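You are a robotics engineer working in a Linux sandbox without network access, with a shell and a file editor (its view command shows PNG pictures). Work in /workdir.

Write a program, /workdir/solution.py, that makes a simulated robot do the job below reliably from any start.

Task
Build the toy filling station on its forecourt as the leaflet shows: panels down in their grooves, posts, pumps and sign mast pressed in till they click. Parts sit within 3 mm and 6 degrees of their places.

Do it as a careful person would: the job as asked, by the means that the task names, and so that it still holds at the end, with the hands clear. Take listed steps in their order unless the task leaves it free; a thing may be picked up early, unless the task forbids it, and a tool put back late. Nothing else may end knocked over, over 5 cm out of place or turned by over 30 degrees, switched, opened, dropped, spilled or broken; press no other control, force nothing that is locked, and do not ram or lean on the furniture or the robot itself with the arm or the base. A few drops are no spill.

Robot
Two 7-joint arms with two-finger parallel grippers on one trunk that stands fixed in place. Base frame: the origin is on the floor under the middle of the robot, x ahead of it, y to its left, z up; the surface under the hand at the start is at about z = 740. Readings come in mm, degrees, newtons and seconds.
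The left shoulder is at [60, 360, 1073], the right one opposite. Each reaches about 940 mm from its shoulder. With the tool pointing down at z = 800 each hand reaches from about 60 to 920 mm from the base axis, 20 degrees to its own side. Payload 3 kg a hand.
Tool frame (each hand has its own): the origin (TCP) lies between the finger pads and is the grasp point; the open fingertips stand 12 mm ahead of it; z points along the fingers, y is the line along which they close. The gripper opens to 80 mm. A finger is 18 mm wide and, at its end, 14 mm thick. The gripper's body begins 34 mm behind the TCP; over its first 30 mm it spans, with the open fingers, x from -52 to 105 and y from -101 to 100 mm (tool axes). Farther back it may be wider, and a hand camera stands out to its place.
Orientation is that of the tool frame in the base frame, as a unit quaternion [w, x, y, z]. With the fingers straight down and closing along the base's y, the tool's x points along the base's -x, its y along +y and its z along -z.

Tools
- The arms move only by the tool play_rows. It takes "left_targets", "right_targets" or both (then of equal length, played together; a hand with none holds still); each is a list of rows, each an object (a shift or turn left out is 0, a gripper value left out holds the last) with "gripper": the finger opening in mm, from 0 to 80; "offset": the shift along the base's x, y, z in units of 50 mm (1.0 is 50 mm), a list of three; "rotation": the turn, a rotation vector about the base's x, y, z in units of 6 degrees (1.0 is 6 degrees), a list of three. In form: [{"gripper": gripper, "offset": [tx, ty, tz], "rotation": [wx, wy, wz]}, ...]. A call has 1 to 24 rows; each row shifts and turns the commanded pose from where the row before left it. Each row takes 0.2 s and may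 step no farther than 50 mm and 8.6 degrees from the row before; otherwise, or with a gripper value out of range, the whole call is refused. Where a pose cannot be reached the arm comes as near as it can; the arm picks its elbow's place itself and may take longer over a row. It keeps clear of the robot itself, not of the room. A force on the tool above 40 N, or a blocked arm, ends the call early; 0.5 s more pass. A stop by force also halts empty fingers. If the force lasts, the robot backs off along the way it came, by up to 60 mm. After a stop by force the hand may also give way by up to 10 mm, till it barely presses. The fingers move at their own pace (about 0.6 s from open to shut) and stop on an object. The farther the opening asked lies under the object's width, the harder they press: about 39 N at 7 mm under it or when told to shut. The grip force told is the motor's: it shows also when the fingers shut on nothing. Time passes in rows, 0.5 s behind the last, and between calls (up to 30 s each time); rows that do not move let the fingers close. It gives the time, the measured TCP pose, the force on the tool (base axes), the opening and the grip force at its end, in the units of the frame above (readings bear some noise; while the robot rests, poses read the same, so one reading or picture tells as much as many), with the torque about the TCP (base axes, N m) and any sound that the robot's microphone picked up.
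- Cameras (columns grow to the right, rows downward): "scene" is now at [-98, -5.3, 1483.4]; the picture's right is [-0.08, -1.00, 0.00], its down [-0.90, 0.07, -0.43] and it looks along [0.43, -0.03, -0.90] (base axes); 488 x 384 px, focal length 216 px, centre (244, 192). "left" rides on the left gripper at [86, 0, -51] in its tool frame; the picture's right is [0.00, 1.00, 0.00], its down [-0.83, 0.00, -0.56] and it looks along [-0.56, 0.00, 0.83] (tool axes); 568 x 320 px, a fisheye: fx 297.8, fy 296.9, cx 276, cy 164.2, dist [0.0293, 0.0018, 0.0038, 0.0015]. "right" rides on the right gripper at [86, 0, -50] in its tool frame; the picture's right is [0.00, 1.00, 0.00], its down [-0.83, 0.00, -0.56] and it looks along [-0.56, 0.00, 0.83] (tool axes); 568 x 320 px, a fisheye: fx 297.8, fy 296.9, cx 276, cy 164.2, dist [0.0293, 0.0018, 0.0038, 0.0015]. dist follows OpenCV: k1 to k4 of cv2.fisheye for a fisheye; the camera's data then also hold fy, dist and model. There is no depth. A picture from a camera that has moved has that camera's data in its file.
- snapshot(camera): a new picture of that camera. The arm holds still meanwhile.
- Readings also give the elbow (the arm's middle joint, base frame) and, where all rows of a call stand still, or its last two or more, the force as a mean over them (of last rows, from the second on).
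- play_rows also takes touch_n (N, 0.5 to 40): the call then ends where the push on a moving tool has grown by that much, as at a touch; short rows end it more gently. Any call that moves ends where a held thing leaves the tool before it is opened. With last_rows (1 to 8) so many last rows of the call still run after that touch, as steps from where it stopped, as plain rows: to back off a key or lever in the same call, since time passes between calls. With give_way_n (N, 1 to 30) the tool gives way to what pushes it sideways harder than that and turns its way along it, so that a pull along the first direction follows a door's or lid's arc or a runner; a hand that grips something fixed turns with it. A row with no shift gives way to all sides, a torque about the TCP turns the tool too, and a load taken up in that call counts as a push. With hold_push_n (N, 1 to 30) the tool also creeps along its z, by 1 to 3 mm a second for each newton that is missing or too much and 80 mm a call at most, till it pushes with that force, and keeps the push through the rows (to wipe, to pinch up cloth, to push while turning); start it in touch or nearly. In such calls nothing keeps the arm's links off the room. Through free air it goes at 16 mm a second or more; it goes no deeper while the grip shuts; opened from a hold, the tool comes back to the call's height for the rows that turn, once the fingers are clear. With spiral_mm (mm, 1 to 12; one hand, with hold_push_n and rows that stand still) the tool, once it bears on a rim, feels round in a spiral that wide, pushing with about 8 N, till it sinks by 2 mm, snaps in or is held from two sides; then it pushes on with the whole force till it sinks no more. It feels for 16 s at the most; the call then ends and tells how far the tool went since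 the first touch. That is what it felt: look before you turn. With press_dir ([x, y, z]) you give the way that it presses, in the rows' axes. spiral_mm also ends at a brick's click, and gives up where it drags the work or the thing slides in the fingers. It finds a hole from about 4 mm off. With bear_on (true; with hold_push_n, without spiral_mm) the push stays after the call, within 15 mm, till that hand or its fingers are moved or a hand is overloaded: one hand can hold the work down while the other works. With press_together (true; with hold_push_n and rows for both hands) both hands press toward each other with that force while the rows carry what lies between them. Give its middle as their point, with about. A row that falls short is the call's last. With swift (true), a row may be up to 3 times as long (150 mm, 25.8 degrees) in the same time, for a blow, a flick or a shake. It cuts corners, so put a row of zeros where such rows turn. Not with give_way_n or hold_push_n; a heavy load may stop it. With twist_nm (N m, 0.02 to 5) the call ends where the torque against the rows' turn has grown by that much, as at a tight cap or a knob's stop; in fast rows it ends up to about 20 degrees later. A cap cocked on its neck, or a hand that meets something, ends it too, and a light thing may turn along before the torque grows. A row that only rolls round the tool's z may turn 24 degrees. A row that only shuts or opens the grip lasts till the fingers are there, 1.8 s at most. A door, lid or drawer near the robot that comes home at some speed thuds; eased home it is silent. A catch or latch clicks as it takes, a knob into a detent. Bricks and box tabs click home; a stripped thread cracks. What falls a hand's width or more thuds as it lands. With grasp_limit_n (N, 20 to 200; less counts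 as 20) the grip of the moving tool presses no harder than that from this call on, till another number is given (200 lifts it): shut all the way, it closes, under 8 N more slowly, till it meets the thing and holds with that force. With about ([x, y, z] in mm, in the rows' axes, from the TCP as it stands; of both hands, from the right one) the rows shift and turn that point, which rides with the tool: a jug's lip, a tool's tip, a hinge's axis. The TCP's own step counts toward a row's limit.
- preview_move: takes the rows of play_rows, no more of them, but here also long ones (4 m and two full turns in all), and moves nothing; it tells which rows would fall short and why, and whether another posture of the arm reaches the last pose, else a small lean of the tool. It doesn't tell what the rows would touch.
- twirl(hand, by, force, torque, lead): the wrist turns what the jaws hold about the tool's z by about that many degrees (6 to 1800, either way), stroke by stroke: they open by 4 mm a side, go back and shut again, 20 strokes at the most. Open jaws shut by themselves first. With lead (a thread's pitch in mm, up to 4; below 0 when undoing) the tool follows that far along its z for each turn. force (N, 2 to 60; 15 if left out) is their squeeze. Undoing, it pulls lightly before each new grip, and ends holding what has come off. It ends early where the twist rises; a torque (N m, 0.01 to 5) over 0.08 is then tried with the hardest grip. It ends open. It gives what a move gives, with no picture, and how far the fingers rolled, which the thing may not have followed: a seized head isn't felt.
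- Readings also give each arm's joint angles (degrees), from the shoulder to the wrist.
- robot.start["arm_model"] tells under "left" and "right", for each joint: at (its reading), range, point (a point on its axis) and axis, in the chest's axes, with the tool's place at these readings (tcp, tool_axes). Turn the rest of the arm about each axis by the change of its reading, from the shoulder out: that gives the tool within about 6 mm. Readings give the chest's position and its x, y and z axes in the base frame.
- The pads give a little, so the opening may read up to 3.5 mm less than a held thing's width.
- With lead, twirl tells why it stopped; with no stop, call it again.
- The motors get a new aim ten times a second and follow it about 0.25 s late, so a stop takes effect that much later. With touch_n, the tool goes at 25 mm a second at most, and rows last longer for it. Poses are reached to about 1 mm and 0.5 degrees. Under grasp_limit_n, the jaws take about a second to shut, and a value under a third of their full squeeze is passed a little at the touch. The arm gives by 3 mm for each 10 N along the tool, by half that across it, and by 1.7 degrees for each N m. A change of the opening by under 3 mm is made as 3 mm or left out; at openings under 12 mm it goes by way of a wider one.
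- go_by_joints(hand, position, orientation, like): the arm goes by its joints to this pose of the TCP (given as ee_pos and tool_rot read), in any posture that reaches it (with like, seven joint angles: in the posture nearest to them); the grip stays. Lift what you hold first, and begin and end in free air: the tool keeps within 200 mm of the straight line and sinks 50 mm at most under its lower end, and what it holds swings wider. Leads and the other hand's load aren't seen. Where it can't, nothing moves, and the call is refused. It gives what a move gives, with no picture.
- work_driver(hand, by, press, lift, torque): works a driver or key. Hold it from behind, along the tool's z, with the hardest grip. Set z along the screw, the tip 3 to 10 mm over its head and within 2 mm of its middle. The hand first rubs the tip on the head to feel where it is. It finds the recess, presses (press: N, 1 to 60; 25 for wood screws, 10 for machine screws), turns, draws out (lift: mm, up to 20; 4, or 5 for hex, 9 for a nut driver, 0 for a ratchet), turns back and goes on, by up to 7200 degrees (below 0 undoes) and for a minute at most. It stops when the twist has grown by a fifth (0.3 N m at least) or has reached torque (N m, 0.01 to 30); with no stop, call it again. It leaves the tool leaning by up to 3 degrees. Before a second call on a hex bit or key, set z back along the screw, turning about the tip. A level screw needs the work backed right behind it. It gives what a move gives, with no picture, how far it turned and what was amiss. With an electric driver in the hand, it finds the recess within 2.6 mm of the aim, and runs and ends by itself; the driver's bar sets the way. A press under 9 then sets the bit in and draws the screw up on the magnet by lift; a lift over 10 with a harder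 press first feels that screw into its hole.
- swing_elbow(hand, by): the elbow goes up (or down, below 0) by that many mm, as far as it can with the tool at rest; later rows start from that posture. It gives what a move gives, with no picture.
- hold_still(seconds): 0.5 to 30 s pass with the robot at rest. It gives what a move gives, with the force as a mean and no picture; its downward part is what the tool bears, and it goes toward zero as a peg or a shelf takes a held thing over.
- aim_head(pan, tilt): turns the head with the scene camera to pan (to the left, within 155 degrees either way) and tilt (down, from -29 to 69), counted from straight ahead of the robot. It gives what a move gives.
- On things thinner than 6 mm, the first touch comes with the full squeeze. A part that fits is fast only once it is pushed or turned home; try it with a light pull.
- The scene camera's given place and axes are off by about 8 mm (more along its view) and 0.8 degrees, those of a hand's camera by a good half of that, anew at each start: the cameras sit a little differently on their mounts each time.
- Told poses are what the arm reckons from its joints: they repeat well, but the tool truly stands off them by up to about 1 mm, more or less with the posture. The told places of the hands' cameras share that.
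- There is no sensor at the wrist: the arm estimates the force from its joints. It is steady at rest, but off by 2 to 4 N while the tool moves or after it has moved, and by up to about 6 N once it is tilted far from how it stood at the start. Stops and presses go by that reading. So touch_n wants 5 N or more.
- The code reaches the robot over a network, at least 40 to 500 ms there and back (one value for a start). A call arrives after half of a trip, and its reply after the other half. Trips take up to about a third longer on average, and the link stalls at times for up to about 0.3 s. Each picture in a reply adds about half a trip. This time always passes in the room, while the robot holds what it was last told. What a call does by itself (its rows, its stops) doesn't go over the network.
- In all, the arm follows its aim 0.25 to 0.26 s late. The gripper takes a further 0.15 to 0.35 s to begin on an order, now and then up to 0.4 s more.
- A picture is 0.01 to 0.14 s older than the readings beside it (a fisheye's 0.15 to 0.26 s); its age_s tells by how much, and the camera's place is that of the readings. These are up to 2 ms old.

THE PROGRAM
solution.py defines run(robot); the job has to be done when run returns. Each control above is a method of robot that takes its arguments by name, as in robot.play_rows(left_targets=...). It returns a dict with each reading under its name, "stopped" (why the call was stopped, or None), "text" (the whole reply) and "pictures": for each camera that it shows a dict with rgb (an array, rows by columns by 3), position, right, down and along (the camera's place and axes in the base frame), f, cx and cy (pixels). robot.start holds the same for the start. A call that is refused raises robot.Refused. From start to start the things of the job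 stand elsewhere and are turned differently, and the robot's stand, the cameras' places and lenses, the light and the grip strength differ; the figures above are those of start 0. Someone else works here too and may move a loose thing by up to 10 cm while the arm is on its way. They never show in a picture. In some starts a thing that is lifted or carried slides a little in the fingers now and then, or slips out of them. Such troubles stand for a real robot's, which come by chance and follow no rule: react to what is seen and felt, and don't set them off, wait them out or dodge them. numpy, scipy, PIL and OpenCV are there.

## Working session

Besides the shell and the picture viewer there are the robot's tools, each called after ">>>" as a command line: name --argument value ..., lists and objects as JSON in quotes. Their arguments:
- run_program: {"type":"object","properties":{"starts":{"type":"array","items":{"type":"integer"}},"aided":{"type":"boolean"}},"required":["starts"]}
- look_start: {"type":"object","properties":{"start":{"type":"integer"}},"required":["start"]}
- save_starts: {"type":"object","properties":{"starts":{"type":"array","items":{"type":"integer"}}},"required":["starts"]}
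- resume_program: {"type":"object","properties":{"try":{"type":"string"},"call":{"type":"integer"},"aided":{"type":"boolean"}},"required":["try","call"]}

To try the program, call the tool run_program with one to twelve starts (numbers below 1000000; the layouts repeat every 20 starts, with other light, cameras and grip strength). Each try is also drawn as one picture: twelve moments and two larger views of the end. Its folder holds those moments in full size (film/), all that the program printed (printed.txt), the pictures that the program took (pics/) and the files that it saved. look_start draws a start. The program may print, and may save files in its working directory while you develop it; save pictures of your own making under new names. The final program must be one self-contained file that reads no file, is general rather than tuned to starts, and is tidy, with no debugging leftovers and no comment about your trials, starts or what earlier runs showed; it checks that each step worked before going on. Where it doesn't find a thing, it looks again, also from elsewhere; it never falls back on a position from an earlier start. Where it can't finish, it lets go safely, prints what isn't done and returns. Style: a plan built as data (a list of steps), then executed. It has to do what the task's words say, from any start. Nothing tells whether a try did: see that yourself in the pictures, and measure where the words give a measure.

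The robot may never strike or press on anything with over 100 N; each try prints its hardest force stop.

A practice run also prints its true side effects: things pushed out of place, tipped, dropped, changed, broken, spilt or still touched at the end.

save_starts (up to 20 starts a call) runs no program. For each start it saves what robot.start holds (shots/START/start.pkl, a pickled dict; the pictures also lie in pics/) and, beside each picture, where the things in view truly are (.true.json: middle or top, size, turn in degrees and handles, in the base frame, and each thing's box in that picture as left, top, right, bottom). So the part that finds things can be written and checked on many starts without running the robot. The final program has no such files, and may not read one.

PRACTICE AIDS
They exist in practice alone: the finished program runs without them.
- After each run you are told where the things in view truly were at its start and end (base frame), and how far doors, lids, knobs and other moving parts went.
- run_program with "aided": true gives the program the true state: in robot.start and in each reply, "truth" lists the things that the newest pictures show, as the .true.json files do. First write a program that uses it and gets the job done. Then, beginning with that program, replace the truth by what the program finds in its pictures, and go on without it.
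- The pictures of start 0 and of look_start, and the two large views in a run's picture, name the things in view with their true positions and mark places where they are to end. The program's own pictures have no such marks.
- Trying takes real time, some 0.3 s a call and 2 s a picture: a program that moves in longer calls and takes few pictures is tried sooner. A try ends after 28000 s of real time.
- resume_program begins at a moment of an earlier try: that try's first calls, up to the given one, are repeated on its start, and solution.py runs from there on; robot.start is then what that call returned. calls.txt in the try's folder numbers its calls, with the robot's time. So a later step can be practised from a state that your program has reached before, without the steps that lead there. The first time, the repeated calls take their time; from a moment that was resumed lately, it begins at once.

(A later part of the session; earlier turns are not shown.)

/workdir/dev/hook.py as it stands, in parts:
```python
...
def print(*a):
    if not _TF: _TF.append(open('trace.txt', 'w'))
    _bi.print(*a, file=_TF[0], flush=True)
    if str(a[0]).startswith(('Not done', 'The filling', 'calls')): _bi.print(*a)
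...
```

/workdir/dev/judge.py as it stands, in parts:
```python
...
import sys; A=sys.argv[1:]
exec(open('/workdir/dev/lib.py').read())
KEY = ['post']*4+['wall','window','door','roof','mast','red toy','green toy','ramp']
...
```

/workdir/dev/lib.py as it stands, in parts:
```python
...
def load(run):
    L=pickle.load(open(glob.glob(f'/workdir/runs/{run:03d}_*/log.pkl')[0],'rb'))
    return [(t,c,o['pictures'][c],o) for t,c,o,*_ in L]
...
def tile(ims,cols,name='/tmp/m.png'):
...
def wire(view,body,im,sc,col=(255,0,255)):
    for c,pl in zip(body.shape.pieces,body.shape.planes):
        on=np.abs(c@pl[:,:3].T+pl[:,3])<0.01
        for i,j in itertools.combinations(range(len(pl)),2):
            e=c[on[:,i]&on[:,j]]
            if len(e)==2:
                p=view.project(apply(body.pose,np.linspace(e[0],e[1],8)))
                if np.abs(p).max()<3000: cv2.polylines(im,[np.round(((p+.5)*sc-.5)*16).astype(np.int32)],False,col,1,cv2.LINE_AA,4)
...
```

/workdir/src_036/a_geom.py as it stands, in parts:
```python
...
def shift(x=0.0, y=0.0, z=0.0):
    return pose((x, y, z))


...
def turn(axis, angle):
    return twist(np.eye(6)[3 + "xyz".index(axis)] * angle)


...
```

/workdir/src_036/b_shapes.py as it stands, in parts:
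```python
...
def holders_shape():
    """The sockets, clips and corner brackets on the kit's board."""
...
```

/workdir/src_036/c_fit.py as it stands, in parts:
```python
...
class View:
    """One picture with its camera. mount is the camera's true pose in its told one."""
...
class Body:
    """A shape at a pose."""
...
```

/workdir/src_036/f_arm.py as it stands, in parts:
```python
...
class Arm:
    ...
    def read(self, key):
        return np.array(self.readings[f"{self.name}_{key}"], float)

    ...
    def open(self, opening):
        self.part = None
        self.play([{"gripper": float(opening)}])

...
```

>>> run_program --starts '[400,401,402,403,404,405,406,407,408,409,410,411]'

```text
start 400: the program ran to its end; ended at 1125 s after 579 calls; force stops 0; side effects: none; picture: runs/036_start400/film.png
truly, at the start (base frame, mm): red door panel middle [450.0, 200.0, 782.0], turned -90.0 degrees; blue window panel middle [450.0, 300.0, 782.0], turned -90.0 degrees; yellow wall panel middle [535.0, 200.0, 782.0], turned -90.0 degrees; red shop roof middle [485.0, -409.0, 762.0], turned 171.0 degrees; black toy ramp middle [304.0, 8.0, 758.0], turned -175.0 degrees; grooved post middle [360.0, 175.0, 792.0], turned -90.0 degrees; grooved post middle [360.0, 230.0, 792.0], turned -90.0 degrees; grooved post middle [360.0, 285.0, 792.0], turned -90.0 degrees; grooved post middle [360.0, 340.0, 792.0], turned -90.0 degrees; red toy fuel pump middle [533.0, -190.0, 762.0], turned -87.0 degrees; green toy fuel pump middle [333.0, -182.0, 758.0], turned 80.0 degrees; yellow sign mast middle [489.0, -195.0, 755.0], turned -158.0 degrees; filling station leaflet middle [757.0, -16.0, 873.0], turned -98.0 degrees; toy forecourt middle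 [455.0, -16.0, 755.0], turned -90.0 degrees; filling station kit board middle [440.0, -30.0, 752.0], turned -90.0 degrees; red t-shirt middle [733.0, 452.0, 772.0], its own corners (two of the hem, then the upper outer ends) [[654.0, 447.0, 741.0], [726.0, 456.0, 741.0], [782.0, 353.0, 741.0], [678.0, 528.0, 741.0]], the middle of its top edge [816.0, 430.0, 745.0], 20% lying open
truly, at the end (base frame, mm): red door panel middle [459.0, 56.0, 796.0], turned -90.0 degrees; blue window panel middle [495.0, 92.0, 796.0], turned 0.0 degrees; yellow wall panel middle [531.0, 56.0, 796.0], turned -90.0 degrees; red shop roof middle [495.0, 57.0, 846.0], turned 90.0 degrees; black toy ramp middle [413.0, -153.0, 758.0], turned -90.0 degrees; grooved post middle [531.0, 92.0, 796.0], turned -90.0 degrees; grooved post middle [531.0, 20.0, 796.0], turned -90.0 degrees; grooved post middle [459.0, 92.0, 796.0], turned -90.0 degrees; grooved post middle [459.0, 20.0, 796.0], turned 180.0 degrees; red toy fuel pump middle [477.0, -40.0, 784.0], turned -90.0 degrees; green toy fuel pump middle [477.0, -96.0, 784.0], turned -91.0 degrees; yellow sign mast middle [527.0, -96.0, 805.0], turned 90.0 degrees; blue plug middle [487.0, 662.0, 746.0], turned -90.0 degrees; red t-shirt middle [733.0, 452.0, 772.0], its own corners (two of the hem, then the upper outer ends) [[654.0, 447.0, 741.0], [726.0, 456.0, 741.0], [782.0, 353.0, 741.0], [678.0, 528.0, 741.0]], the middle of its top edge [816.0, 430.0, 745.0], 20% lying open; blue lead middle [370.0, 685.0, 742.0]; blue plug middle [487.0, 708.0, 746.0], turned -90.0 degrees
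The filling station is built.

start 401: the program ran to its end; ended at 1083 s after 616 calls; force stops 0; side effects: none; picture: runs/036_start401/film.png
truly, at the start (base frame, mm): red door panel middle [700.0, 250.0, 782.0], turned -90.0 degrees; blue window panel middle [700.0, 350.0, 782.0], turned -90.0 degrees; yellow wall panel middle [785.0, 250.0, 782.0], turned -90.0 degrees; red shop roof middle [591.0, -345.0, 762.0], turned 72.0 degrees; black toy ramp middle [704.0, -189.0, 758.0], turned -172.0 degrees; grooved post middle [610.0, 225.0, 792.0], turned -90.0 degrees; grooved post middle [610.0, 280.0, 792.0], turned -90.0 degrees; grooved post middle [610.0, 335.0, 792.0], turned -90.0 degrees; grooved post middle [610.0, 390.0, 792.0], turned -90.0 degrees; red toy fuel pump middle [665.0, -253.0, 758.0], turned -180.0 degrees; green toy fuel pump middle [785.0, -136.0, 758.0], turned -97.0 degrees; yellow sign mast middle [668.0, -109.0, 755.0], turned 91.0 degrees; toy forecourt middle [705.0, 34.0, 755.0], turned -90.0 degrees; filling station kit board middle [690.0, 20.0, 752.0], turned -90.0 degrees; filling station leaflet middle [999.0, 100.0, 873.0], turned -86.0 degrees
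truly, at the end (base frame, mm): red door panel middle [710.0, 106.0, 796.0], turned -90.0 degrees; blue window panel middle [745.0, 142.0, 796.0], turned 180.0 degrees; yellow wall panel middle [781.0, 106.0, 796.0], turned -90.0 degrees; red shop roof middle [745.0, 106.0, 846.0], turned 90.0 degrees; black toy ramp middle [664.0, -103.0, 758.0], turned -90.0 degrees; grooved post middle [781.0, 70.0, 796.0], turned -90.0 degrees; grooved post middle [709.0, 142.0, 796.0], turned -90.0 degrees; grooved post middle [709.0, 70.0, 796.0], turned -90.0 degrees; red toy fuel pump middle [728.0, 10.0, 784.0], turned -90.0 degrees; green toy fuel pump middle [728.0, -46.0, 784.0], turned -89.0 degrees; yellow sign mast middle [778.0, -46.0, 805.0], turned 90.0 degrees
red door: it slipped out of the fingers
roof: it slipped out of the fingers
The filling station is built.

start 402: the program ran to its end; ended at 957 s after 558 calls; force stops 0; side effects: none; picture: runs/036_start402/film.png
truly, at the start (base frame, mm): red door panel middle [600.0, 250.0, 782.0], turned -90.0 degrees; blue window panel middle [600.0, 350.0, 782.0], turned -90.0 degrees; yellow wall panel middle [685.0, 250.0, 782.0], turned -90.0 degrees; red shop roof middle [704.0, -347.0, 762.0], turned -56.0 degrees; black toy ramp middle [426.0, -217.0, 758.0], turned 99.0 degrees; grooved post middle [510.0, 225.0, 792.0], turned -90.0 degrees; grooved post middle [510.0, 280.0, 792.0], turned -90.0 degrees; grooved post middle [510.0, 335.0, 792.0], turned -90.0 degrees; grooved post middle [510.0, 390.0, 792.0], turned -90.0 degrees; red toy fuel pump middle [549.0, -252.0, 758.0], turned -44.0 degrees; green toy fuel pump middle [549.0, -152.0, 758.0], turned -178.0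 degrees; yellow sign mast middle [658.0, -242.0, 755.0], turned -175.0 degrees; toy forecourt middle [605.0, 34.0, 755.0], turned -90.0 degrees; filling station kit board middle [590.0, 20.0, 752.0], turned -90.0 degrees; filling station leaflet middle [902.0, 71.0, 873.0], turned -95.0 degrees
truly, at the end (base frame, mm): red door panel middle [610.0, 105.0, 796.0], turned -90.0 degrees; blue window panel middle [645.0, 142.0, 796.0], turned 0.0 degrees; yellow wall panel middle [682.0, 105.0, 796.0], turned -90.0 degrees; red shop roof middle [645.0, 105.0, 846.0], turned -90.0 degrees; black toy ramp middle [564.0, -103.0, 758.0], turned -90.0 degrees; grooved post middle [682.0, 142.0, 796.0], turned -90.0 degrees; grooved post middle [682.0, 70.0, 795.0], turned -90.0 degrees; grooved post middle [610.0, 142.0, 796.0], turned -90.0 degrees; grooved post middle [610.0, 70.0, 796.0], turned -90.0 degrees; red toy fuel pump middle [628.0, 10.0, 784.0], turned -90.0 degrees; green toy fuel pump middle [628.0, -46.0, 784.0], turned -90.0 degrees; yellow sign mast middle [678.0, -46.0, 805.0], turned -90.0 degrees; blue lead middle [520.0, 735.0, 742.0]
The filling station is built.

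start 403: the program ran to its end; ended at 867 s after 553 calls; force stops 0; side effects: none; picture: runs/036_start403/film.png
truly, at the start (base frame, mm): red door panel middle [500.0, 150.0, 782.0], turned -90.0 degrees; blue window panel middle [500.0, 250.0, 782.0], turned -90.0 degrees; yellow wall panel middle [585.0, 150.0, 782.0], turned -90.0 degrees; red shop roof middle [626.0, -449.0, 762.0], turned -21.0 degrees; black toy ramp middle [326.0, -241.0, 758.0], turned 21.0 degrees; grooved post middle [410.0, 125.0, 792.0], turned -90.0 degrees; grooved post middle [410.0, 180.0, 792.0], turned -90.0 degrees; grooved post middle [410.0, 235.0, 792.0], turned -90.0 degrees; grooved post middle [410.0, 290.0, 792.0], turned -90.0 degrees; red toy fuel pump middle [609.0, -243.0, 758.0], turned -122.0 degrees; green toy fuel pump middle [419.0, -253.0, 758.0], turned -76.0 degrees; yellow sign mast middle [540.0, -280.0, 755.0], turned 140.0 degrees; filling station leaflet middle [799.0, 20.0, 873.0], turned -89.0 degrees; toy forecourt middle [505.0, -66.0, 755.0], turned -90.0 degrees; filling station kit board middle [490.0, -80.0, 752.0], turned -90.0 degrees
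truly, at the end (base frame, mm): red door panel middle [510.0, 6.0, 796.0], turned -90.0 degrees; blue window panel middle [546.0, 42.0, 796.0], turned 0.0 degrees; yellow wall panel middle [581.0, 6.0, 796.0], turned -91.0 degrees; red shop roof middle [546.0, 6.0, 846.0], turned 90.0 degrees; black toy ramp middle [464.0, -204.0, 758.0], turned -90.0 degrees; grooved post middle [581.0, 42.0, 795.0], turned -90.0 degrees; grooved post middle [582.0, -30.0, 796.0], turned -90.0 degrees; grooved post middle [509.0, 42.0, 796.0], turned -90.0 degrees; grooved post middle [510.0, -30.0, 796.0], turned -90.0 degrees; red toy fuel pump middle [528.0, -90.0, 784.0], turned -91.0 degrees; green toy fuel pump middle [528.0, -146.0, 784.0], turned -90.0 degrees; yellow sign mast middle [578.0, -146.0, 805.0], turned -90.0 degrees; blue plug middle [537.0, 612.0, 746.0], turned -90.0 degrees; blue lead middle [420.0, 635.0, 742.0]; blue plug middle [537.0, 658.0, 746.0], turned -90.0 degrees; red t-shirt middle [783.0, 402.0, 772.0], its own corners (two of the hem, then the upper outer ends) [[704.0, 397.0, 741.0], [776.0, 406.0, 741.0], [832.0, 303.0, 741.0], [728.0, 478.0, 741.0]], the middle of its top edge [866.0, 380.0, 745.0], 20% lying open
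The filling station is built.

start 404: the program ran to its end; ended at 1113 s after 644 calls; force stops 0; side effects: none; picture: runs/036_start404/film.png
truly, at the start (base frame, mm): red door panel middle [500.0, 200.0, 782.0], turned -90.0 degrees; blue window panel middle [500.0, 300.0, 782.0], turned -90.0 degrees; yellow wall panel middle [585.0, 200.0, 782.0], turned -90.0 degrees; red shop roof middle [552.0, -426.0, 762.0], turned 14.0 degrees; black toy ramp middle [360.0, -260.0, 758.0], turned 97.0 degrees; grooved post middle [410.0, 175.0, 792.0], turned -90.0 degrees; grooved post middle [410.0, 230.0, 792.0], turned -90.0 degrees; grooved post middle [410.0, 285.0, 792.0], turned -90.0 degrees; grooved post middle [410.0, 340.0, 792.0], turned -90.0 degrees; red toy fuel pump middle [336.0, -138.0, 758.0], turned 95.0 degrees; green toy fuel pump middle [553.0, -204.0, 758.0], turned -86.0 degrees; yellow sign mast middle [454.0, -191.0, 755.0], turned -134.0 degrees; toy forecourt middle [505.0, -16.0, 755.0], turned -90.0 degrees; red t-shirt middle [783.0, 452.0, 772.0], its own corners (two of the hem, then the upper outer ends) [[704.0, 447.0, 741.0], [776.0, 456.0, 741.0], [832.0, 353.0, 741.0], [728.0, 528.0, 741.0]], the middle of its top edge [866.0, 430.0, 745.0], 20% lying open; filling station kit board middle [490.0, -30.0, 752.0], turned -90.0 degrees; filling station leaflet middle [800.0, -83.0, 873.0], turned -83.0 degrees
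truly, at the end (base frame, mm): red door panel middle [509.0, 55.0, 796.0], turned -90.0 degrees; blue window panel middle [546.0, 92.0, 797.0], turned 0.0 degrees; yellow wall panel middle [582.0, 56.0, 796.0], turned -90.0 degrees; red shop roof middle [546.0, 56.0, 846.0], turned 90.0 degrees; black toy ramp middle [464.0, -153.0, 758.0], turned -90.0 degrees; grooved post middle [582.0, 92.0, 796.0], turned -90.0 degrees; grooved post middle [582.0, 20.0, 796.0], turned 0.0 degrees; grooved post middle [510.0, 92.0, 796.0], turned -90.0 degrees; grooved post middle [510.0, 20.0, 796.0], turned -90.0 degrees; red toy fuel pump middle [528.0, -40.0, 784.0], turned 90.0 degrees; green toy fuel pump middle [528.0, -96.0, 784.0], turned -89.0 degrees; yellow sign mast middle [578.0, -96.0, 805.0], turned 90.0 degrees; blue lead middle [420.0, 685.0, 742.0]; blue plug middle [537.0, 708.0, 746.0], turned -90.0 degrees; red t-shirt middle [783.0, 452.0, 772.0], its own corners (two of the hem, then the upper outer ends) [[704.0, 447.0, 741.0], [776.0, 456.0, 741.0], [832.0, 353.0, 741.0], [728.0, 528.0, 741.0]], the middle of its top edge [866.0, 430.0, 745.0], 20% lying open
post 2: it slipped out of the fingers
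The filling station is built.

start 405: the program ran to its end; ended at 1007 s after 545 calls; force stops 0; side effects: none; picture: runs/036_start405/film.png
truly, at the start (base frame, mm): red door panel middle [500.0, 250.0, 782.0], turned -90.0 degrees; blue window panel middle [500.0, 350.0, 782.0], turned -90.0 degrees; yellow wall panel middle [585.0, 250.0, 782.0], turned -90.0 degrees; red shop roof middle [638.0, -340.0, 762.0], turned -68.0 degrees; black toy ramp middle [512.0, -269.0, 758.0], turned 174.0 degrees; grooved post middle [410.0, 225.0, 792.0], turned -90.0 degrees; grooved post middle [410.0, 280.0, 792.0], turned -90.0 degrees; grooved post middle [410.0, 335.0, 792.0], turned -90.0 degrees; grooved post middle [410.0, 390.0, 792.0], turned -90.0 degrees; red toy fuel pump middle [330.0, 55.0, 758.0], turned -39.0 degrees; green toy fuel pump middle [550.0, -128.0, 758.0], turned 68.0 degrees; yellow sign mast middle [430.0, -282.0, 755.0], turned 167.0 degrees; filling station kit board middle [490.0, 20.0, 752.0], turned -90.0 degrees; toy forecourt middle [505.0, 34.0, 755.0], turned -90.0 degrees; filling station leaflet middle [827.0, 78.0, 873.0], turned -104.0 degrees; red t-shirt middle [783.0, 502.0, 772.0], its own corners (two of the hem, then the upper outer ends) [[704.0, 497.0, 741.0], [776.0, 506.0, 741.0], [832.0, 403.0, 741.0], [728.0, 578.0, 741.0]], the middle of its top edge [866.0, 480.0, 745.0], 20% lying open
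truly, at the end (base frame, mm): red door panel middle [510.0, 106.0, 796.0], turned -90.0 degrees; blue window panel middle [545.0, 141.0, 796.0], turned 0.0 degrees; yellow wall panel middle [581.0, 106.0, 796.0], turned -90.0 degrees; red shop roof middle [546.0, 106.0, 846.0], turned -90.0 degrees; black toy ramp middle [464.0, -104.0, 758.0], turned -90.0 degrees; grooved post middle [581.0, 142.0, 796.0], turned -90.0 degrees; grooved post middle [581.0, 70.0, 796.0], turned -90.0 degrees; grooved post middle [509.0, 142.0, 796.0], turned -90.0 degrees; grooved post middle [509.0, 70.0, 796.0], turned -90.0 degrees; red toy fuel pump middle [527.0, 10.0, 784.0], turned 90.0 degrees; green toy fuel pump middle [527.0, -46.0, 784.0], turned -90.0 degrees; yellow sign mast middle [577.0, -46.0, 805.0], turned -90.0 degrees; blue plug middle [537.0, 712.0, 746.0], turned -90.0 degrees; blue lead middle [420.0, 735.0, 742.0]; blue plug middle [537.0, 758.0, 746.0], turned -90.0 degrees; red t-shirt middle [783.0, 502.0, 772.0], its own corners (two of the hem, then the upper outer ends) [[704.0, 497.0, 741.0], [776.0, 506.0, 741.0], [832.0, 403.0, 741.0], [728.0, 578.0, 741.0]], the middle of its top edge [866.0, 480.0, 745.0], 20% lying open
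The filling station is built.

start 406: the program ran to its end; ended at 3487 s after 1433 calls; force stops 1, the hardest at 40 N; side effects: none; picture: runs/036_start406/film.png
truly, at the start (base frame, mm): red door panel middle [500.0, 150.0, 782.0], turned -90.0 degrees; blue window panel middle [500.0, 250.0, 782.0], turned -90.0 degrees; yellow wall panel middle [585.0, 150.0, 782.0], turned -90.0 degrees; red shop roof middle [618.0, -455.0, 762.0], turned -116.0 degrees; black toy ramp middle [365.0, -79.0, 758.0], turned 97.0 degrees; grooved post middle [410.0, 125.0, 792.0], turned -90.0 degrees; grooved post middle [410.0, 180.0, 792.0], turned -90.0 degrees; grooved post middle [410.0, 235.0, 792.0], turned -90.0 degrees; grooved post middle [410.0, 290.0, 792.0], turned -90.0 degrees; red toy fuel pump middle [493.0, -367.0, 758.0], turned 127.0 degrees; green toy fuel pump middle [380.0, -204.0, 758.0], turned 77.0 degrees; yellow sign mast middle [327.0, -160.0, 757.0], turned -93.0 degrees; toy forecourt middle [505.0, -66.0, 755.0], turned -90.0 degrees; filling station leaflet middle [794.0, -70.0, 873.0], turned -89.0 degrees; filling station kit board middle [490.0, -80.0, 752.0], turned -90.0 degrees
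truly, at the end (base frame, mm): red door panel middle [538.0, 159.0, 782.0], turned -93.0 degrees; blue window panel middle [541.0, 266.0, 782.0], turned -93.0 degrees; yellow wall panel middle [621.0, 155.0, 782.0], turned -93.0 degrees; red shop roof middle [623.0, -450.0, 762.0], turned -119.0 degrees; black toy ramp middle [387.0, -64.0, 758.0], turned 94.0 degrees; grooved post middle [612.0, 48.0, 796.0], turned -92.0 degrees; grooved post middle [503.0, 209.0, 756.0], turned -167.0 degrees; grooved post middle [368.0, -4.0, 791.0], turned 89.0 degrees; grooved post middle [453.0, 304.0, 792.0], turned -93.0 degrees; red toy fuel pump middle [503.0, -356.0, 758.0], turned 124.0 degrees; green toy fuel pump middle [398.0, -189.0, 758.0], turned 75.0 degrees; yellow sign mast middle [331.0, -146.0, 754.0], turned -80.0 degrees; blue plug middle [537.0, 612.0, 746.0], turned -90.0 degrees; blue lead middle [420.0, 635.0, 742.0]; blue plug middle [537.0, 658.0, 746.0], turned -90.0 degrees; red t-shirt middle [783.0, 402.0, 772.0], its own corners (two of the hem, then the upper outer ends) [[704.0, 397.0, 741.0], [776.0, 406.0, 741.0], [832.0, 303.0, 741.0], [728.0, 478.0, 741.0]], the middle of its top edge [866.0, 380.0, 745.0], 20% lying open
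post 2: it slipped out of the fingers
post 2: the fingers did not get hold of it
post 2: it would not go into its place
post 2: it would not go into its place
post 2: it would not go into its place
post 2: it would not go into its place
post 2: it would not go into its place
post 2: it would not go into its place
post 2: it would not go into its place
Not done: post 2, post 3, post 4, yellow wall, blue window, red door, roof, sign mast, red pump, green pump, ramp

start 407: the program ran to its end; ended at 930 s after 591 calls; force stops 0; side effects: none; picture: runs/036_start407/film.png
truly, at the start (base frame, mm): red door panel middle [450.0, 300.0, 782.0], turned -90.0 degrees; blue window panel middle [450.0, 400.0, 782.0], turned -90.0 degrees; yellow wall panel middle [535.0, 300.0, 782.0], turned -90.0 degrees; red shop roof middle [615.0, -303.0, 762.0], turned 135.0 degrees; black toy ramp middle [344.0, -99.0, 758.0], turned -59.0 degrees; grooved post middle [360.0, 275.0, 792.0], turned -90.0 degrees; grooved post middle [360.0, 330.0, 792.0], turned -90.0 degrees; grooved post middle [360.0, 385.0, 792.0], turned -90.0 degrees; grooved post middle [360.0, 440.0, 792.0], turned -90.0 degrees; red toy fuel pump middle [316.0, 80.0, 758.0], turned -107.0 degrees; green toy fuel pump middle [505.0, -172.0, 758.0], turned -97.0 degrees; yellow sign mast middle [560.0, -74.0, 755.0], turned -117.0 degrees; toy forecourt middle [455.0, 84.0, 755.0], turned -90.0 degrees; filling station kit board middle [440.0, 70.0, 752.0], turned -90.0 degrees; filling station leaflet middle [752.0, 35.0, 873.0], turned -90.0 degrees; red t-shirt middle [733.0, 552.0, 772.0], its own corners (two of the hem, then the upper outer ends) [[654.0, 547.0, 741.0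], [726.0, 556.0, 741.0], [782.0, 453.0, 741.0], [678.0, 628.0, 741.0]], the middle of its top edge [816.0, 530.0, 745.0], 20% lying open
truly, at the end (base frame, mm): red door panel middle [459.0, 155.0, 796.0], turned -91.0 degrees; blue window panel middle [495.0, 192.0, 796.0], turned 180.0 degrees; yellow wall panel middle [531.0, 156.0, 796.0], turned -90.0 degrees; red shop roof middle [496.0, 155.0, 846.0], turned 90.0 degrees; black toy ramp middle [414.0, -53.0, 758.0], turned -90.0 degrees; grooved post middle [531.0, 192.0, 796.0], turned -90.0 degrees; grooved post middle [532.0, 120.0, 796.0], turned -90.0 degrees; grooved post middle [459.0, 192.0, 796.0], turned 180.0 degrees; grooved post middle [460.0, 120.0, 796.0], turned -90.0 degrees; red toy fuel pump middle [478.0, 60.0, 784.0], turned 90.0 degrees; green toy fuel pump middle [478.0, 4.0, 784.0], turned -90.0 degrees; yellow sign mast middle [528.0, 4.0, 805.0], turned 90.0 degrees; blue plug middle [487.0, 762.0, 746.0], turned -90.0 degrees; red t-shirt middle [733.0, 552.0, 772.0], its own corners (two of the hem, then the upper outer ends) [[654.0, 547.0, 741.0], [726.0, 556.0, 741.0], [782.0, 453.0, 741.0], [678.0, 628.0, 741.0]], the middle of its top edge [816.0, 530.0, 745.0], 20% lying open; blue lead middle [370.0, 785.0, 742.0]; blue plug middle [487.0, 808.0, 746.0], turned -90.0 degrees
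The filling station is built.

start 408: the program ran to its end; ended at 930 s after 580 calls; force stops 0; side effects: none; picture: runs/036_start408/film.png
truly, at the start (base frame, mm): red door panel middle [600.0, 250.0, 782.0], turned -90.0 degrees; blue window panel middle [600.0, 350.0, 782.0], turned -90.0 degrees; yellow wall panel middle [685.0, 250.0, 782.0], turned -90.0 degrees; red shop roof middle [440.0, -286.0, 762.0], turned 178.0 degrees; black toy ramp middle [563.0, -171.0, 758.0], turned -144.0 degrees; grooved post middle [510.0, 225.0, 792.0], turned -90.0 degrees; grooved post middle [510.0, 280.0, 792.0], turned -90.0 degrees; grooved post middle [510.0, 335.0, 792.0], turned -90.0 degrees; grooved post middle [510.0, 390.0, 792.0], turned -90.0 degrees; red toy fuel pump middle [421.0, 83.0, 758.0], turned 48.0 degrees; green toy fuel pump middle [489.0, -161.0, 758.0], turned -99.0 degrees; yellow sign mast middle [483.0, -59.0, 755.0], turned -27.0 degrees; toy forecourt middle [605.0, 34.0, 755.0], turned -90.0 degrees; filling station kit board middle [590.0, 20.0, 752.0], turned -90.0 degrees; filling station leaflet middle [885.0, 79.0, 873.0], turned -87.0 degrees
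truly, at the end (base frame, mm): red door panel middle [610.0, 106.0, 796.0], turned -90.0 degrees; blue window panel middle [646.0, 142.0, 796.0], turned 0.0 degrees; yellow wall panel middle [682.0, 106.0, 796.0], turned -90.0 degrees; red shop roof middle [645.0, 106.0, 846.0], turned 90.0 degrees; black toy ramp middle [564.0, -103.0, 758.0], turned -90.0 degrees; grooved post middle [682.0, 142.0, 796.0], turned -90.0 degrees; grooved post middle [682.0, 70.0, 796.0], turned -90.0 degrees; grooved post middle [610.0, 142.0, 796.0], turned -90.0 degrees; grooved post middle [610.0, 70.0, 796.0], turned -90.0 degrees; red toy fuel pump middle [628.0, 10.0, 784.0], turned 90.0 degrees; green toy fuel pump middle [628.0, -46.0, 784.0], turned -91.0 degrees; yellow sign mast middle [678.0, -46.0, 805.0], turned -90.0 degrees; blue lead middle [520.0, 735.0, 742.0]
The filling station is built.

start 409: the program ran to its end; ended at 888 s after 527 calls; force stops 0; side effects: none; picture: runs/036_start409/film.png
truly, at the start (base frame, mm): red door panel middle [500.0, 300.0, 782.0], turned -90.0 degrees; blue window panel middle [500.0, 400.0, 782.0], turned -90.0 degrees; yellow wall panel middle [585.0, 300.0, 782.0], turned -90.0 degrees; red shop roof middle [457.0, -341.0, 762.0], turned -6.0 degrees; black toy ramp middle [497.0, -185.0, 758.0], turned -61.0 degrees; grooved post middle [410.0, 275.0, 792.0], turned -90.0 degrees; grooved post middle [410.0, 330.0, 792.0], turned -90.0 degrees; grooved post middle [410.0, 385.0, 792.0], turned -90.0 degrees; grooved post middle [410.0, 440.0, 792.0], turned -90.0 degrees; red toy fuel pump middle [323.0, 5.0, 758.0], turned 36.0 degrees; green toy fuel pump middle [516.0, -100.0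, 758.0], turned 69.0 degrees; yellow sign mast middle [574.0, -220.0, 755.0], turned -84.0 degrees; toy forecourt middle [505.0, 84.0, 755.0], turned -90.0 degrees; filling station kit board middle [490.0, 70.0, 752.0], turned -90.0 degrees; red t-shirt middle [783.0, 552.0, 772.0], its own corners (two of the hem, then the upper outer ends) [[704.0, 547.0, 741.0], [776.0, 556.0, 741.0], [832.0, 453.0, 741.0], [728.0, 628.0, 741.0]], the middle of its top edge [866.0, 530.0, 745.0], 20% lying open; filling station leaflet middle [803.0, 81.0, 873.0], turned -93.0 degrees
truly, at the end (base frame, mm): red door panel middle [509.0, 155.0, 797.0], turned -90.0 degrees; blue window panel middle [545.0, 192.0, 796.0], turned 0.0 degrees; yellow wall panel middle [581.0, 156.0, 796.0], turned -90.0 degrees; red shop roof middle [545.0, 155.0, 846.0], turned -90.0 degrees; black toy ramp middle [463.0, -54.0, 758.0], turned -90.0 degrees; grooved post middle [581.0, 192.0, 796.0], turned -90.0 degrees; grooved post middle [581.0, 120.0, 796.0], turned -90.0 degrees; grooved post middle [509.0, 192.0, 796.0], turned -90.0 degrees; grooved post middle [509.0, 120.0, 796.0], turned -90.0 degrees; red toy fuel pump middle [527.0, 60.0, 784.0], turned 90.0 degrees; green toy fuel pump middle [527.0, 4.0, 784.0], turned -90.0 degrees; yellow sign mast middle [577.0, 4.0, 805.0], turned -90.0 degrees; blue plug middle [537.0, 762.0, 746.0], turned -90.0 degrees; blue lead middle [420.0, 785.0, 742.0]; blue plug middle [537.0, 808.0, 746.0], turned -90.0 degrees; red t-shirt middle [783.0, 552.0, 772.0], its own corners (two of the hem, then the upper outer ends) [[704.0, 547.0, 741.0], [776.0, 556.0, 741.0], [832.0, 453.0, 741.0], [728.0, 628.0, 741.0]], the middle of its top edge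 [866.0, 530.0, 745.0], 20% lying open
The filling station is built.

start 410: the program ran to its end; ended at 835 s after 550 calls; force stops 0; side effects: none; picture: runs/036_start410/film.png
truly, at the start (base frame, mm): red door panel middle [600.0, 250.0, 782.0], turned -90.0 degrees; blue window panel middle [600.0, 350.0, 782.0], turned -90.0 degrees; yellow wall panel middle [685.0, 250.0, 782.0], turned -90.0 degrees; red shop roof middle [695.0, -398.0, 762.0], turned 155.0 degrees; black toy ramp middle [570.0, -204.0, 758.0], turned 24.0 degrees; grooved post middle [510.0, 225.0, 792.0], turned -90.0 degrees; grooved post middle [510.0, 280.0, 792.0], turned -90.0 degrees; grooved post middle [510.0, 335.0, 792.0], turned -90.0 degrees; grooved post middle [510.0, 390.0, 792.0], turned -90.0 degrees; red toy fuel pump middle [484.0, -136.0, 758.0], turned -96.0 degrees; green toy fuel pump middle [544.0, -136.0, 758.0], turned 131.0 degrees; yellow sign mast middle [717.0, -250.0, 755.0], turned -102.0 degrees; filling station kit board middle [590.0, 20.0, 752.0], turned -90.0 degrees; toy forecourt middle [605.0, 34.0, 755.0], turned -90.0 degrees
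truly, at the end (base frame, mm): red door panel middle [609.0, 106.0, 796.0], turned -90.0 degrees; blue window panel middle [645.0, 142.0, 796.0], turned -180.0 degrees; yellow wall panel middle [682.0, 106.0, 796.0], turned -90.0 degrees; red shop roof middle [646.0, 106.0, 846.0], turned 90.0 degrees; black toy ramp middle [564.0, -103.0, 758.0], turned -89.0 degrees; grooved post middle [681.0, 142.0, 796.0], turned -90.0 degrees; grooved post middle [682.0, 70.0, 796.0], turned -90.0 degrees; grooved post middle [609.0, 142.0, 796.0], turned -89.0 degrees; grooved post middle [610.0, 70.0, 796.0], turned -90.0 degrees; red toy fuel pump middle [628.0, 10.0, 784.0], turned 91.0 degrees; green toy fuel pump middle [628.0, -46.0, 784.0], turned -90.0 degrees; yellow sign mast middle [678.0, -46.0, 805.0], turned 90.0 degrees; blue lead middle [521.0, 735.0, 742.0]; blue plug middle [637.0, 712.0, 746.0], turned -90.0 degrees
The filling station is built.

start 411: the program ran to its end; ended at 961 s after 550 calls; force stops 0; side effects: none; picture: runs/036_start411/film.png
truly, at the start (base frame, mm): red door panel middle [600.0, 200.0, 782.0], turned -90.0 degrees; blue window panel middle [600.0, 300.0, 782.0], turned -90.0 degrees; yellow wall panel middle [685.0, 200.0, 782.0], turned -90.0 degrees; red shop roof middle [552.0, -452.0, 762.0], turned -171.0 degrees; black toy ramp middle [632.0, -249.0, 758.0], turned 131.0 degrees; grooved post middle [510.0, 175.0, 792.0], turned -90.0 degrees; grooved post middle [510.0, 230.0, 792.0], turned -90.0 degrees; grooved post middle [510.0, 285.0, 792.0], turned -90.0 degrees; grooved post middle [510.0, 340.0, 792.0], turned -90.0 degrees; red toy fuel pump middle [437.0, -313.0, 758.0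], turned 122.0 degrees; green toy fuel pump middle [452.0, -77.0, 758.0], turned 103.0 degrees; yellow sign mast middle [527.0, -275.0, 755.0], turned 130.0 degrees; toy forecourt middle [605.0, -16.0, 755.0], turned -90.0 degrees; filling station kit board middle [590.0, -30.0, 752.0], turned -90.0 degrees; filling station leaflet middle [923.0, 36.0, 873.0], turned -90.0 degrees
truly, at the end (base frame, mm): red door panel middle [610.0, 55.0, 796.0], turned -90.0 degrees; blue window panel middle [646.0, 92.0, 797.0], turned -180.0 degrees; yellow wall panel middle [681.0, 55.0, 796.0], turned -90.0 degrees; red shop roof middle [646.0, 56.0, 846.0], turned -90.0 degrees; black toy ramp middle [564.0, -153.0, 758.0], turned -89.0 degrees; grooved post middle [682.0, 92.0, 796.0], turned -89.0 degrees; grooved post middle [682.0, 20.0, 796.0], turned -90.0 degrees; grooved post middle [610.0, 92.0, 796.0], turned -90.0 degrees; grooved post middle [610.0, 20.0, 796.0], turned -90.0 degrees; red toy fuel pump middle [628.0, -40.0, 784.0], turned -90.0 degrees; green toy fuel pump middle [628.0, -96.0, 784.0], turned -90.0 degrees; yellow sign mast middle [678.0, -96.0, 805.0], turned 91.0 degrees; blue lead middle [521.0, 685.0, 742.0]; blue plug middle [637.0, 662.0, 746.0], turned -90.0 degrees
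The filling station is built.
```

```bash
cd /workdir; d=runs/036_start406; ls $d; ls $d/pics | wc -l; head -5 $d/calls.txt; sed -n 95,260p $d/calls.txt | awk '{printf "%s:%s%s ", $1,$2,substr($4,1,1)} END{print ""}'; ls $d/pics | grep png | sed -n 18,50p | tr '\n' ' '; cat $d/printed.txt | head
```

```text
calls.txt
film
film.png
pics
printed.txt
solution.py
586
1 4.0 s play_rows
2 5.2 s play_rows
3 7.6 s play_rows
4 8.8 s play_rows
5 10.0 s aim_head
95:165.3s 96:166.9p 97:168.0p 98:169.4p 99:170.2p 100:171.8p 101:172.8p 102:174.3p 103:175.5p 104:176.9p 105:178.2p 106:179.0p 107:179.1s 108:179.3s 109:184.2p 110:185.5p 111:190.2p 112:191.9p 113:192.0s 114:195.6p 115:196.8p 116:197.0s 117:205.0p 118:206.7p 119:206.8s 120:208.7p 121:210.5p 122:211.7p 123:212.5p 124:214.2p 125:215.4p 126:216.4p 127:218.0p 128:222.8p 129:224.1p 130:224.2s 131:229.0p 132:230.3p 133:230.4s 134:265.1p 135:266.3p 136:266.4s 137:268.8p 138:270.1p 139:270.2s 140:302.4p 141:303.7p 142:303.8s 143:307.4p 144:308.6p 145:308.8s 146:321.4p 147:322.6p 148:322.7s 149:329.4p 150:330.6p 151:330.8s 152:337.2p 153:338.4p 154:338.6s 155:343.5p 156:344.7p 157:344.8s 158:358.7p 159:360.0p 160:360.1s 161:367.1p 162:368.3p 163:368.4s 164:375.9p 165:377.2p 166:377.3s 167:384.7p 168:385.9p 169:389.4p 170:390.6p 171:390.7s 172:393.1p 173:394.4p 174:394.5s 175:408.9p 176:410.1p 177:410.2s 178:417.9p 179:419.1p 180:421.5p 181:422.7p 182:422.9s 183:426.4p 184:427.7p 185:427.8s 186:439.0p 187:440.2p 188:443.7p 189:444.9p 190:445.1s 191:453.4p 192:454.7p 193:454.8s 194:461.6p 195:462.8p 196:462.9s 197:469.3p 198:470.5p 199:470.6s 200:475.5p 201:476.7p 202:476.9s 203:492.6p 204:493.9p 205:494.1s 206:500.4p 207:501.6p 208:501.7s 209:508.9p 210:510.1p 211:510.2s 212:516.4p 213:517.6p 214:517.7s 215:523.8p 216:525.0p 217:525.2s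 218:533.7p 219:534.9p 220:538.4p 221:540.1p 222:541.8p 223:543.2p 224:548.7p 225:554.1p 226:559.5p 227:565.0p 228:566.6p 229:568.3p 230:573.3p 231:574.5p 232:574.6s 233:577.1p 234:578.5p 235:578.6s 236:584.2p 237:585.4p 238:585.5s 239:589.2p 240:590.5p 241:590.6s 242:598.0p 243:599.2p 244:599.3s 245:604.2p 246:605.5p 247:605.6s 248:635.5p 249:639.4g 250:641.7p 251:643.3p 252:645.0p 253:650.5p 254:655.9p 255:661.3p 256:666.7p 257:668.6p 258:669.8p 259:671.0p 260:673.6g 
067_right.png 071_right.png 075_right.png 079_right.png 083_right.png 085_right.png 091_left.png 1000_left.png 1016_right.png 1017_left.png 1028_right.png 1029_left.png 1037_right.png 1038_left.png 1046_right.png 1047_left.png 1054_right.png 1055_left.png 1064_right.png 1065_left.png 1077_right.png 1078_left.png 108_left.png 1094_right.png 1095_left.png 109_right.png 1105_right.png 1106_left.png 1113_right.png 1114_left.png 1123_right.png 1124_left.png 1132_right.png post 2: it slipped out of the fingers
post 2: the fingers did not get hold of it
post 2: it would not go into its place
post 2: it would not go into its place
post 2: it would not go into its place
post 2: it would not go into its place
post 2: it would not go into its place
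post 2: it would not go into its place
post 2: it would not go into its place
Not done: post 2, post 3, post 4, yellow wall, blue window, red door, roof, sign mast, red pump, green pump, ramp
```

View /workdir/runs/036_start406/film.png

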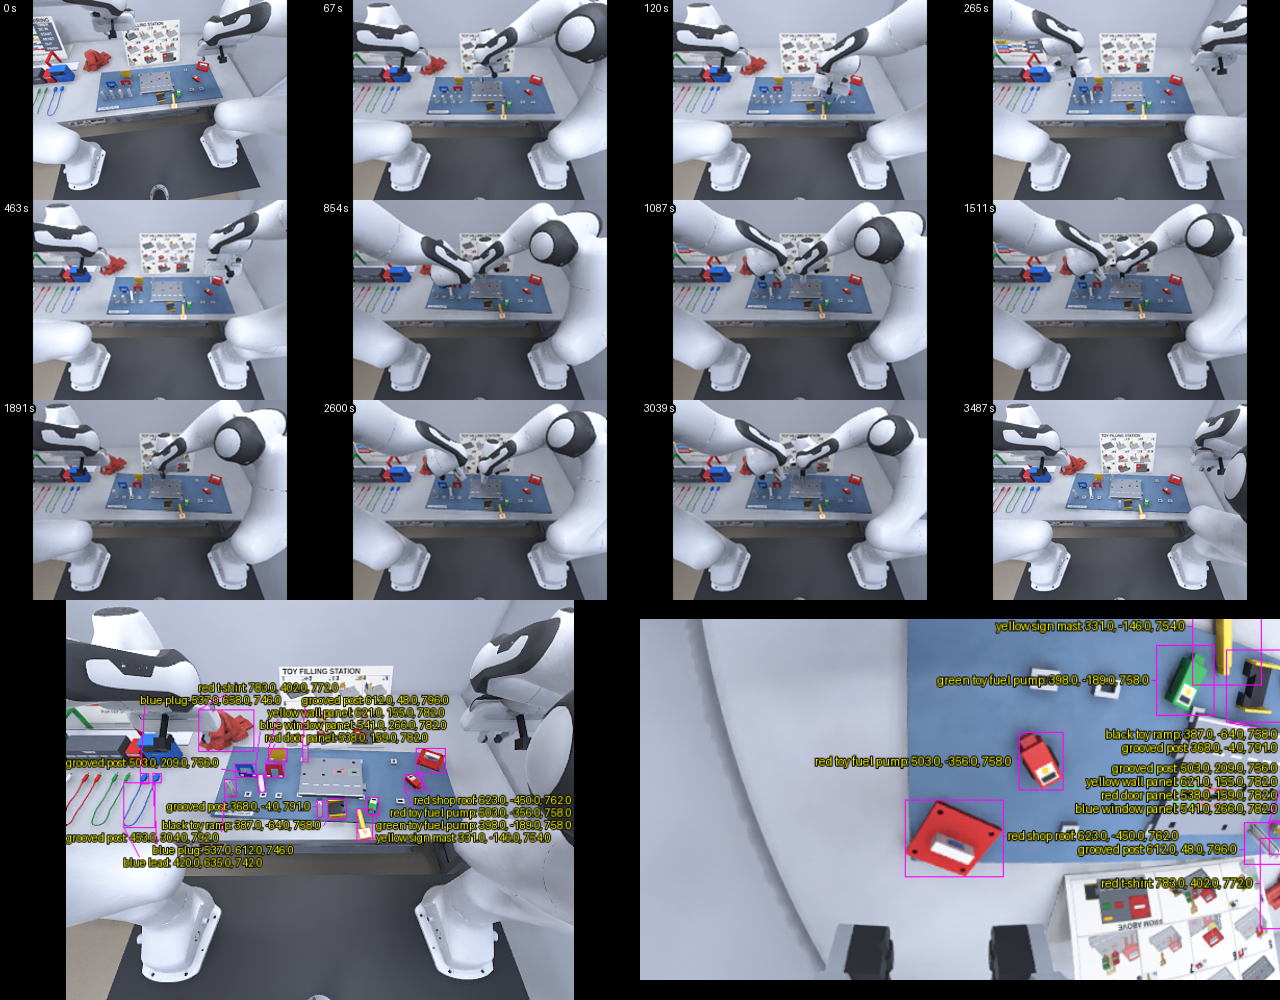

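```bash
cd /workdir && ls runs/036_start406/pics | grep png | sort -n | awk -F_ '$1>85 && $1<300' | tr '\n' ' '; cat > /tmp/v.py <<'E'
exec(open('/workdir/dev/lib.py').read())
import json
fs=sorted(glob.glob('/workdir/runs/036_start406/pics/*.png'),key=lambda f:int(os.path.basename(f).split('_')[0]))
fs=[f for f in fs if 107<int(os.path.basename(f).split('_')[0])<145][:9]
ims=[]
for f in fs:
    im=np.ascontiguousarray(cv2.imread(f)[::-1,::-1,::-1]); cv2.putText(im,os.path.basename(f),(2,14),0,.5,(255,255,0),1); ims.append(im)
tile(ims,3)
print(open(fs[0][:-4]+'.json').read()[:600])
E
python /tmp/v.py
```

```text
091_left.png 108_left.png 109_right.png 118_left.png 119_right.png 132_left.png 133_right.png 140_left.png 143_left.png 147_left.png 159_left.png 163_left.png 167_left.png 170_left.png 174_left.png 177_left.png 181_left.png 184_left.png 188_left.png 191_left.png 195_left.png 198_left.png 201_left.png 207_right.png 210_right.png 214_right.png 219_left.png 222_left.png 228_right.png 231_right.png 235_right.png 238_right.png 241_right.png 245_right.png 248_right.png 251_right.png 254_right.png 258_right.png 274_left.png 277_left.png 281_left.png 284_left.png 287_left.png 290_left.png (972, 1716, 3)
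{"position": [575.0, 132.0, 905.2], "right": [0.9995, 0.0315, -0.0012], "down": [0.0267, -0.8241, 0.566], "along": [0.0168, -0.5657, -0.8244], "f": 297.8, "cx": 276.0, "cy": 164.2, "fy": 296.9, "dist": [0.0293, 0.0018, 0.0038, 0.0015], "model": "fisheye", "age_s": 0.184}
```

View /tmp/m.png

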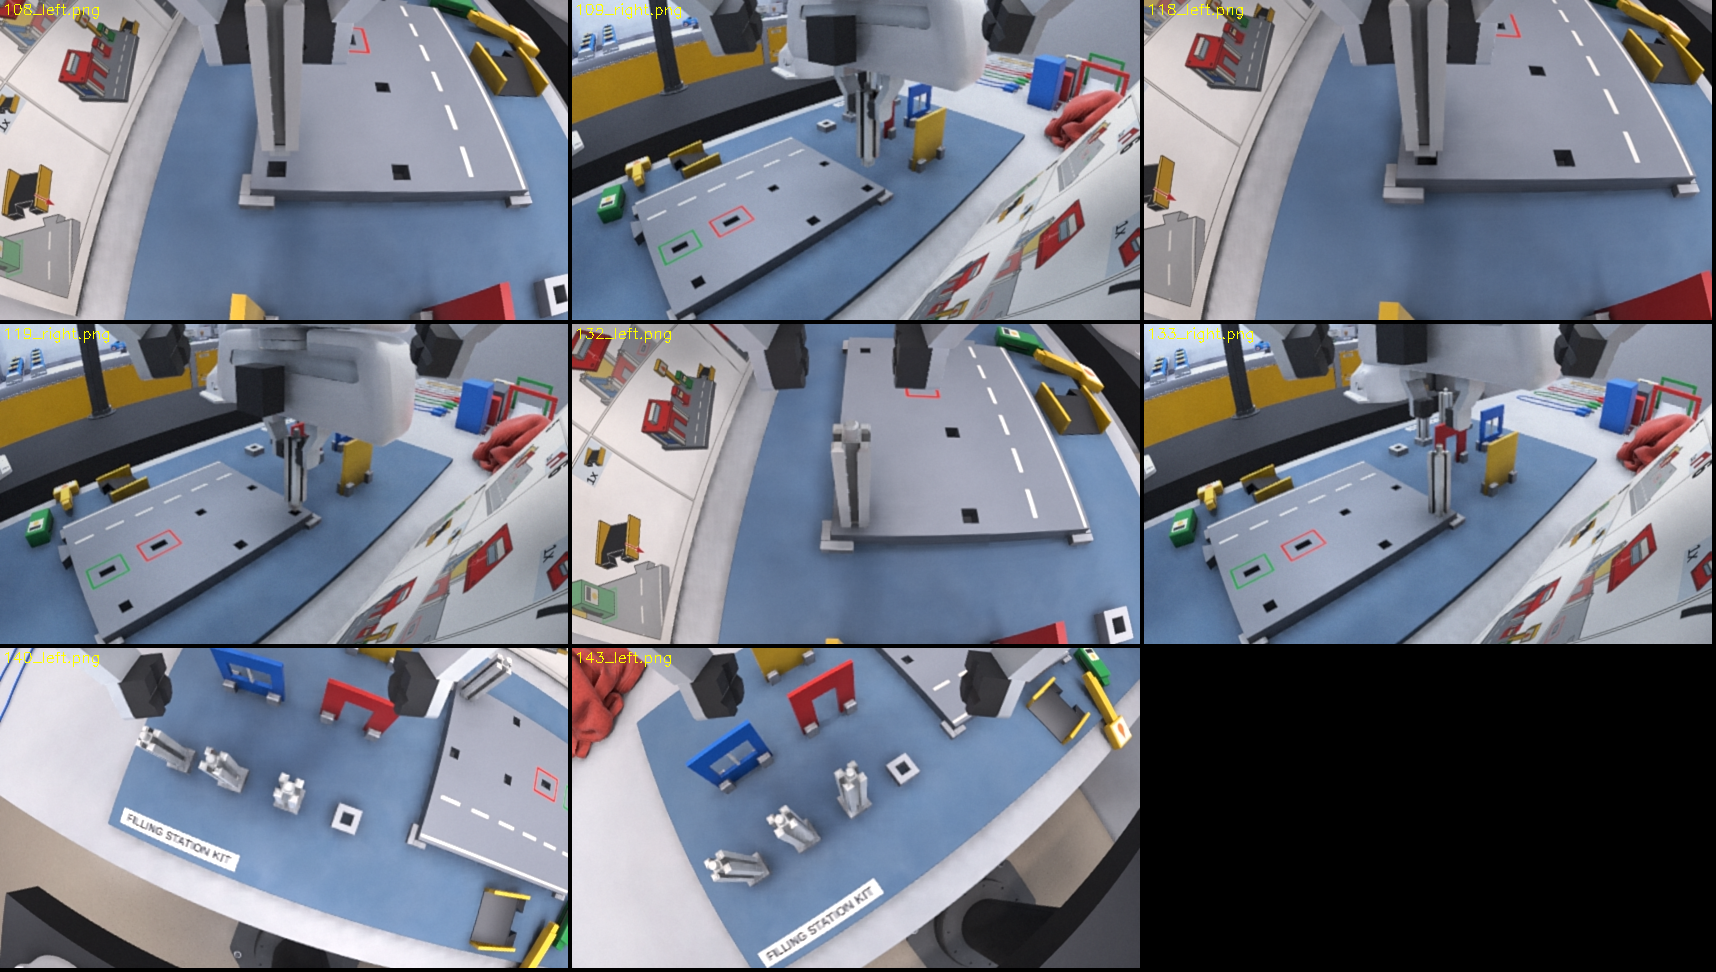

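```bash
cd /workdir && cat > /tmp/v.py <<'E'
exec(open('/workdir/dev/lib.py').read())
import json,sys
fs=sorted(glob.glob('/workdir/runs/036_start406/pics/*.png'),key=lambda f:int(os.path.basename(f).split('_')[0]))
want=[int(a) for a in sys.argv[1:]]
G=shift(505,-60,762)@turn('z',-90)
ims=[]
for f in fs:
    if int(os.path.basename(f).split('_')[0]) not in want: continue
    p=json.load(open(f[:-4]+'.json')); p['rgb']=cv2.imread(f)[...,::-1].copy(); v=View(p); im=p['rgb'].copy()
    wire(v,Body(holders_shape(),G),im,1); 
    im=np.ascontiguousarray(im[::-1,::-1]); cv2.putText(im,os.path.basename(f),(2,14),0,.5,(255,255,0),1); ims.append(im)
tile(ims,3)
E
python /tmp/v.py 147 159 163 170 177 222 274 277 281 284 287 290; ls runs/036_start406/pics | grep png | sort -n | awk -F_ '$1>289 && $1<480' | tr '\n' ' '; wc -l runs/036_start406/calls.txt
```

```text
(1296, 1716, 3)
290_left.png 309_left.png 312_left.png 315_left.png 320_left.png 330_left.png 333_left.png 337_left.png 340_left.png 344_left.png 360_right.png 376_right.png 377_left.png 387_right.png 388_left.png 398_right.png 399_left.png 407_right.png 408_left.png 415_right.png 416_left.png 426_right.png 427_left.png 438_right.png 439_left.png 447_right.png 448_left.png 456_right.png 457_left.png 467_right.png 468_left.png 1433 runs/036_start406/calls.txt
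```

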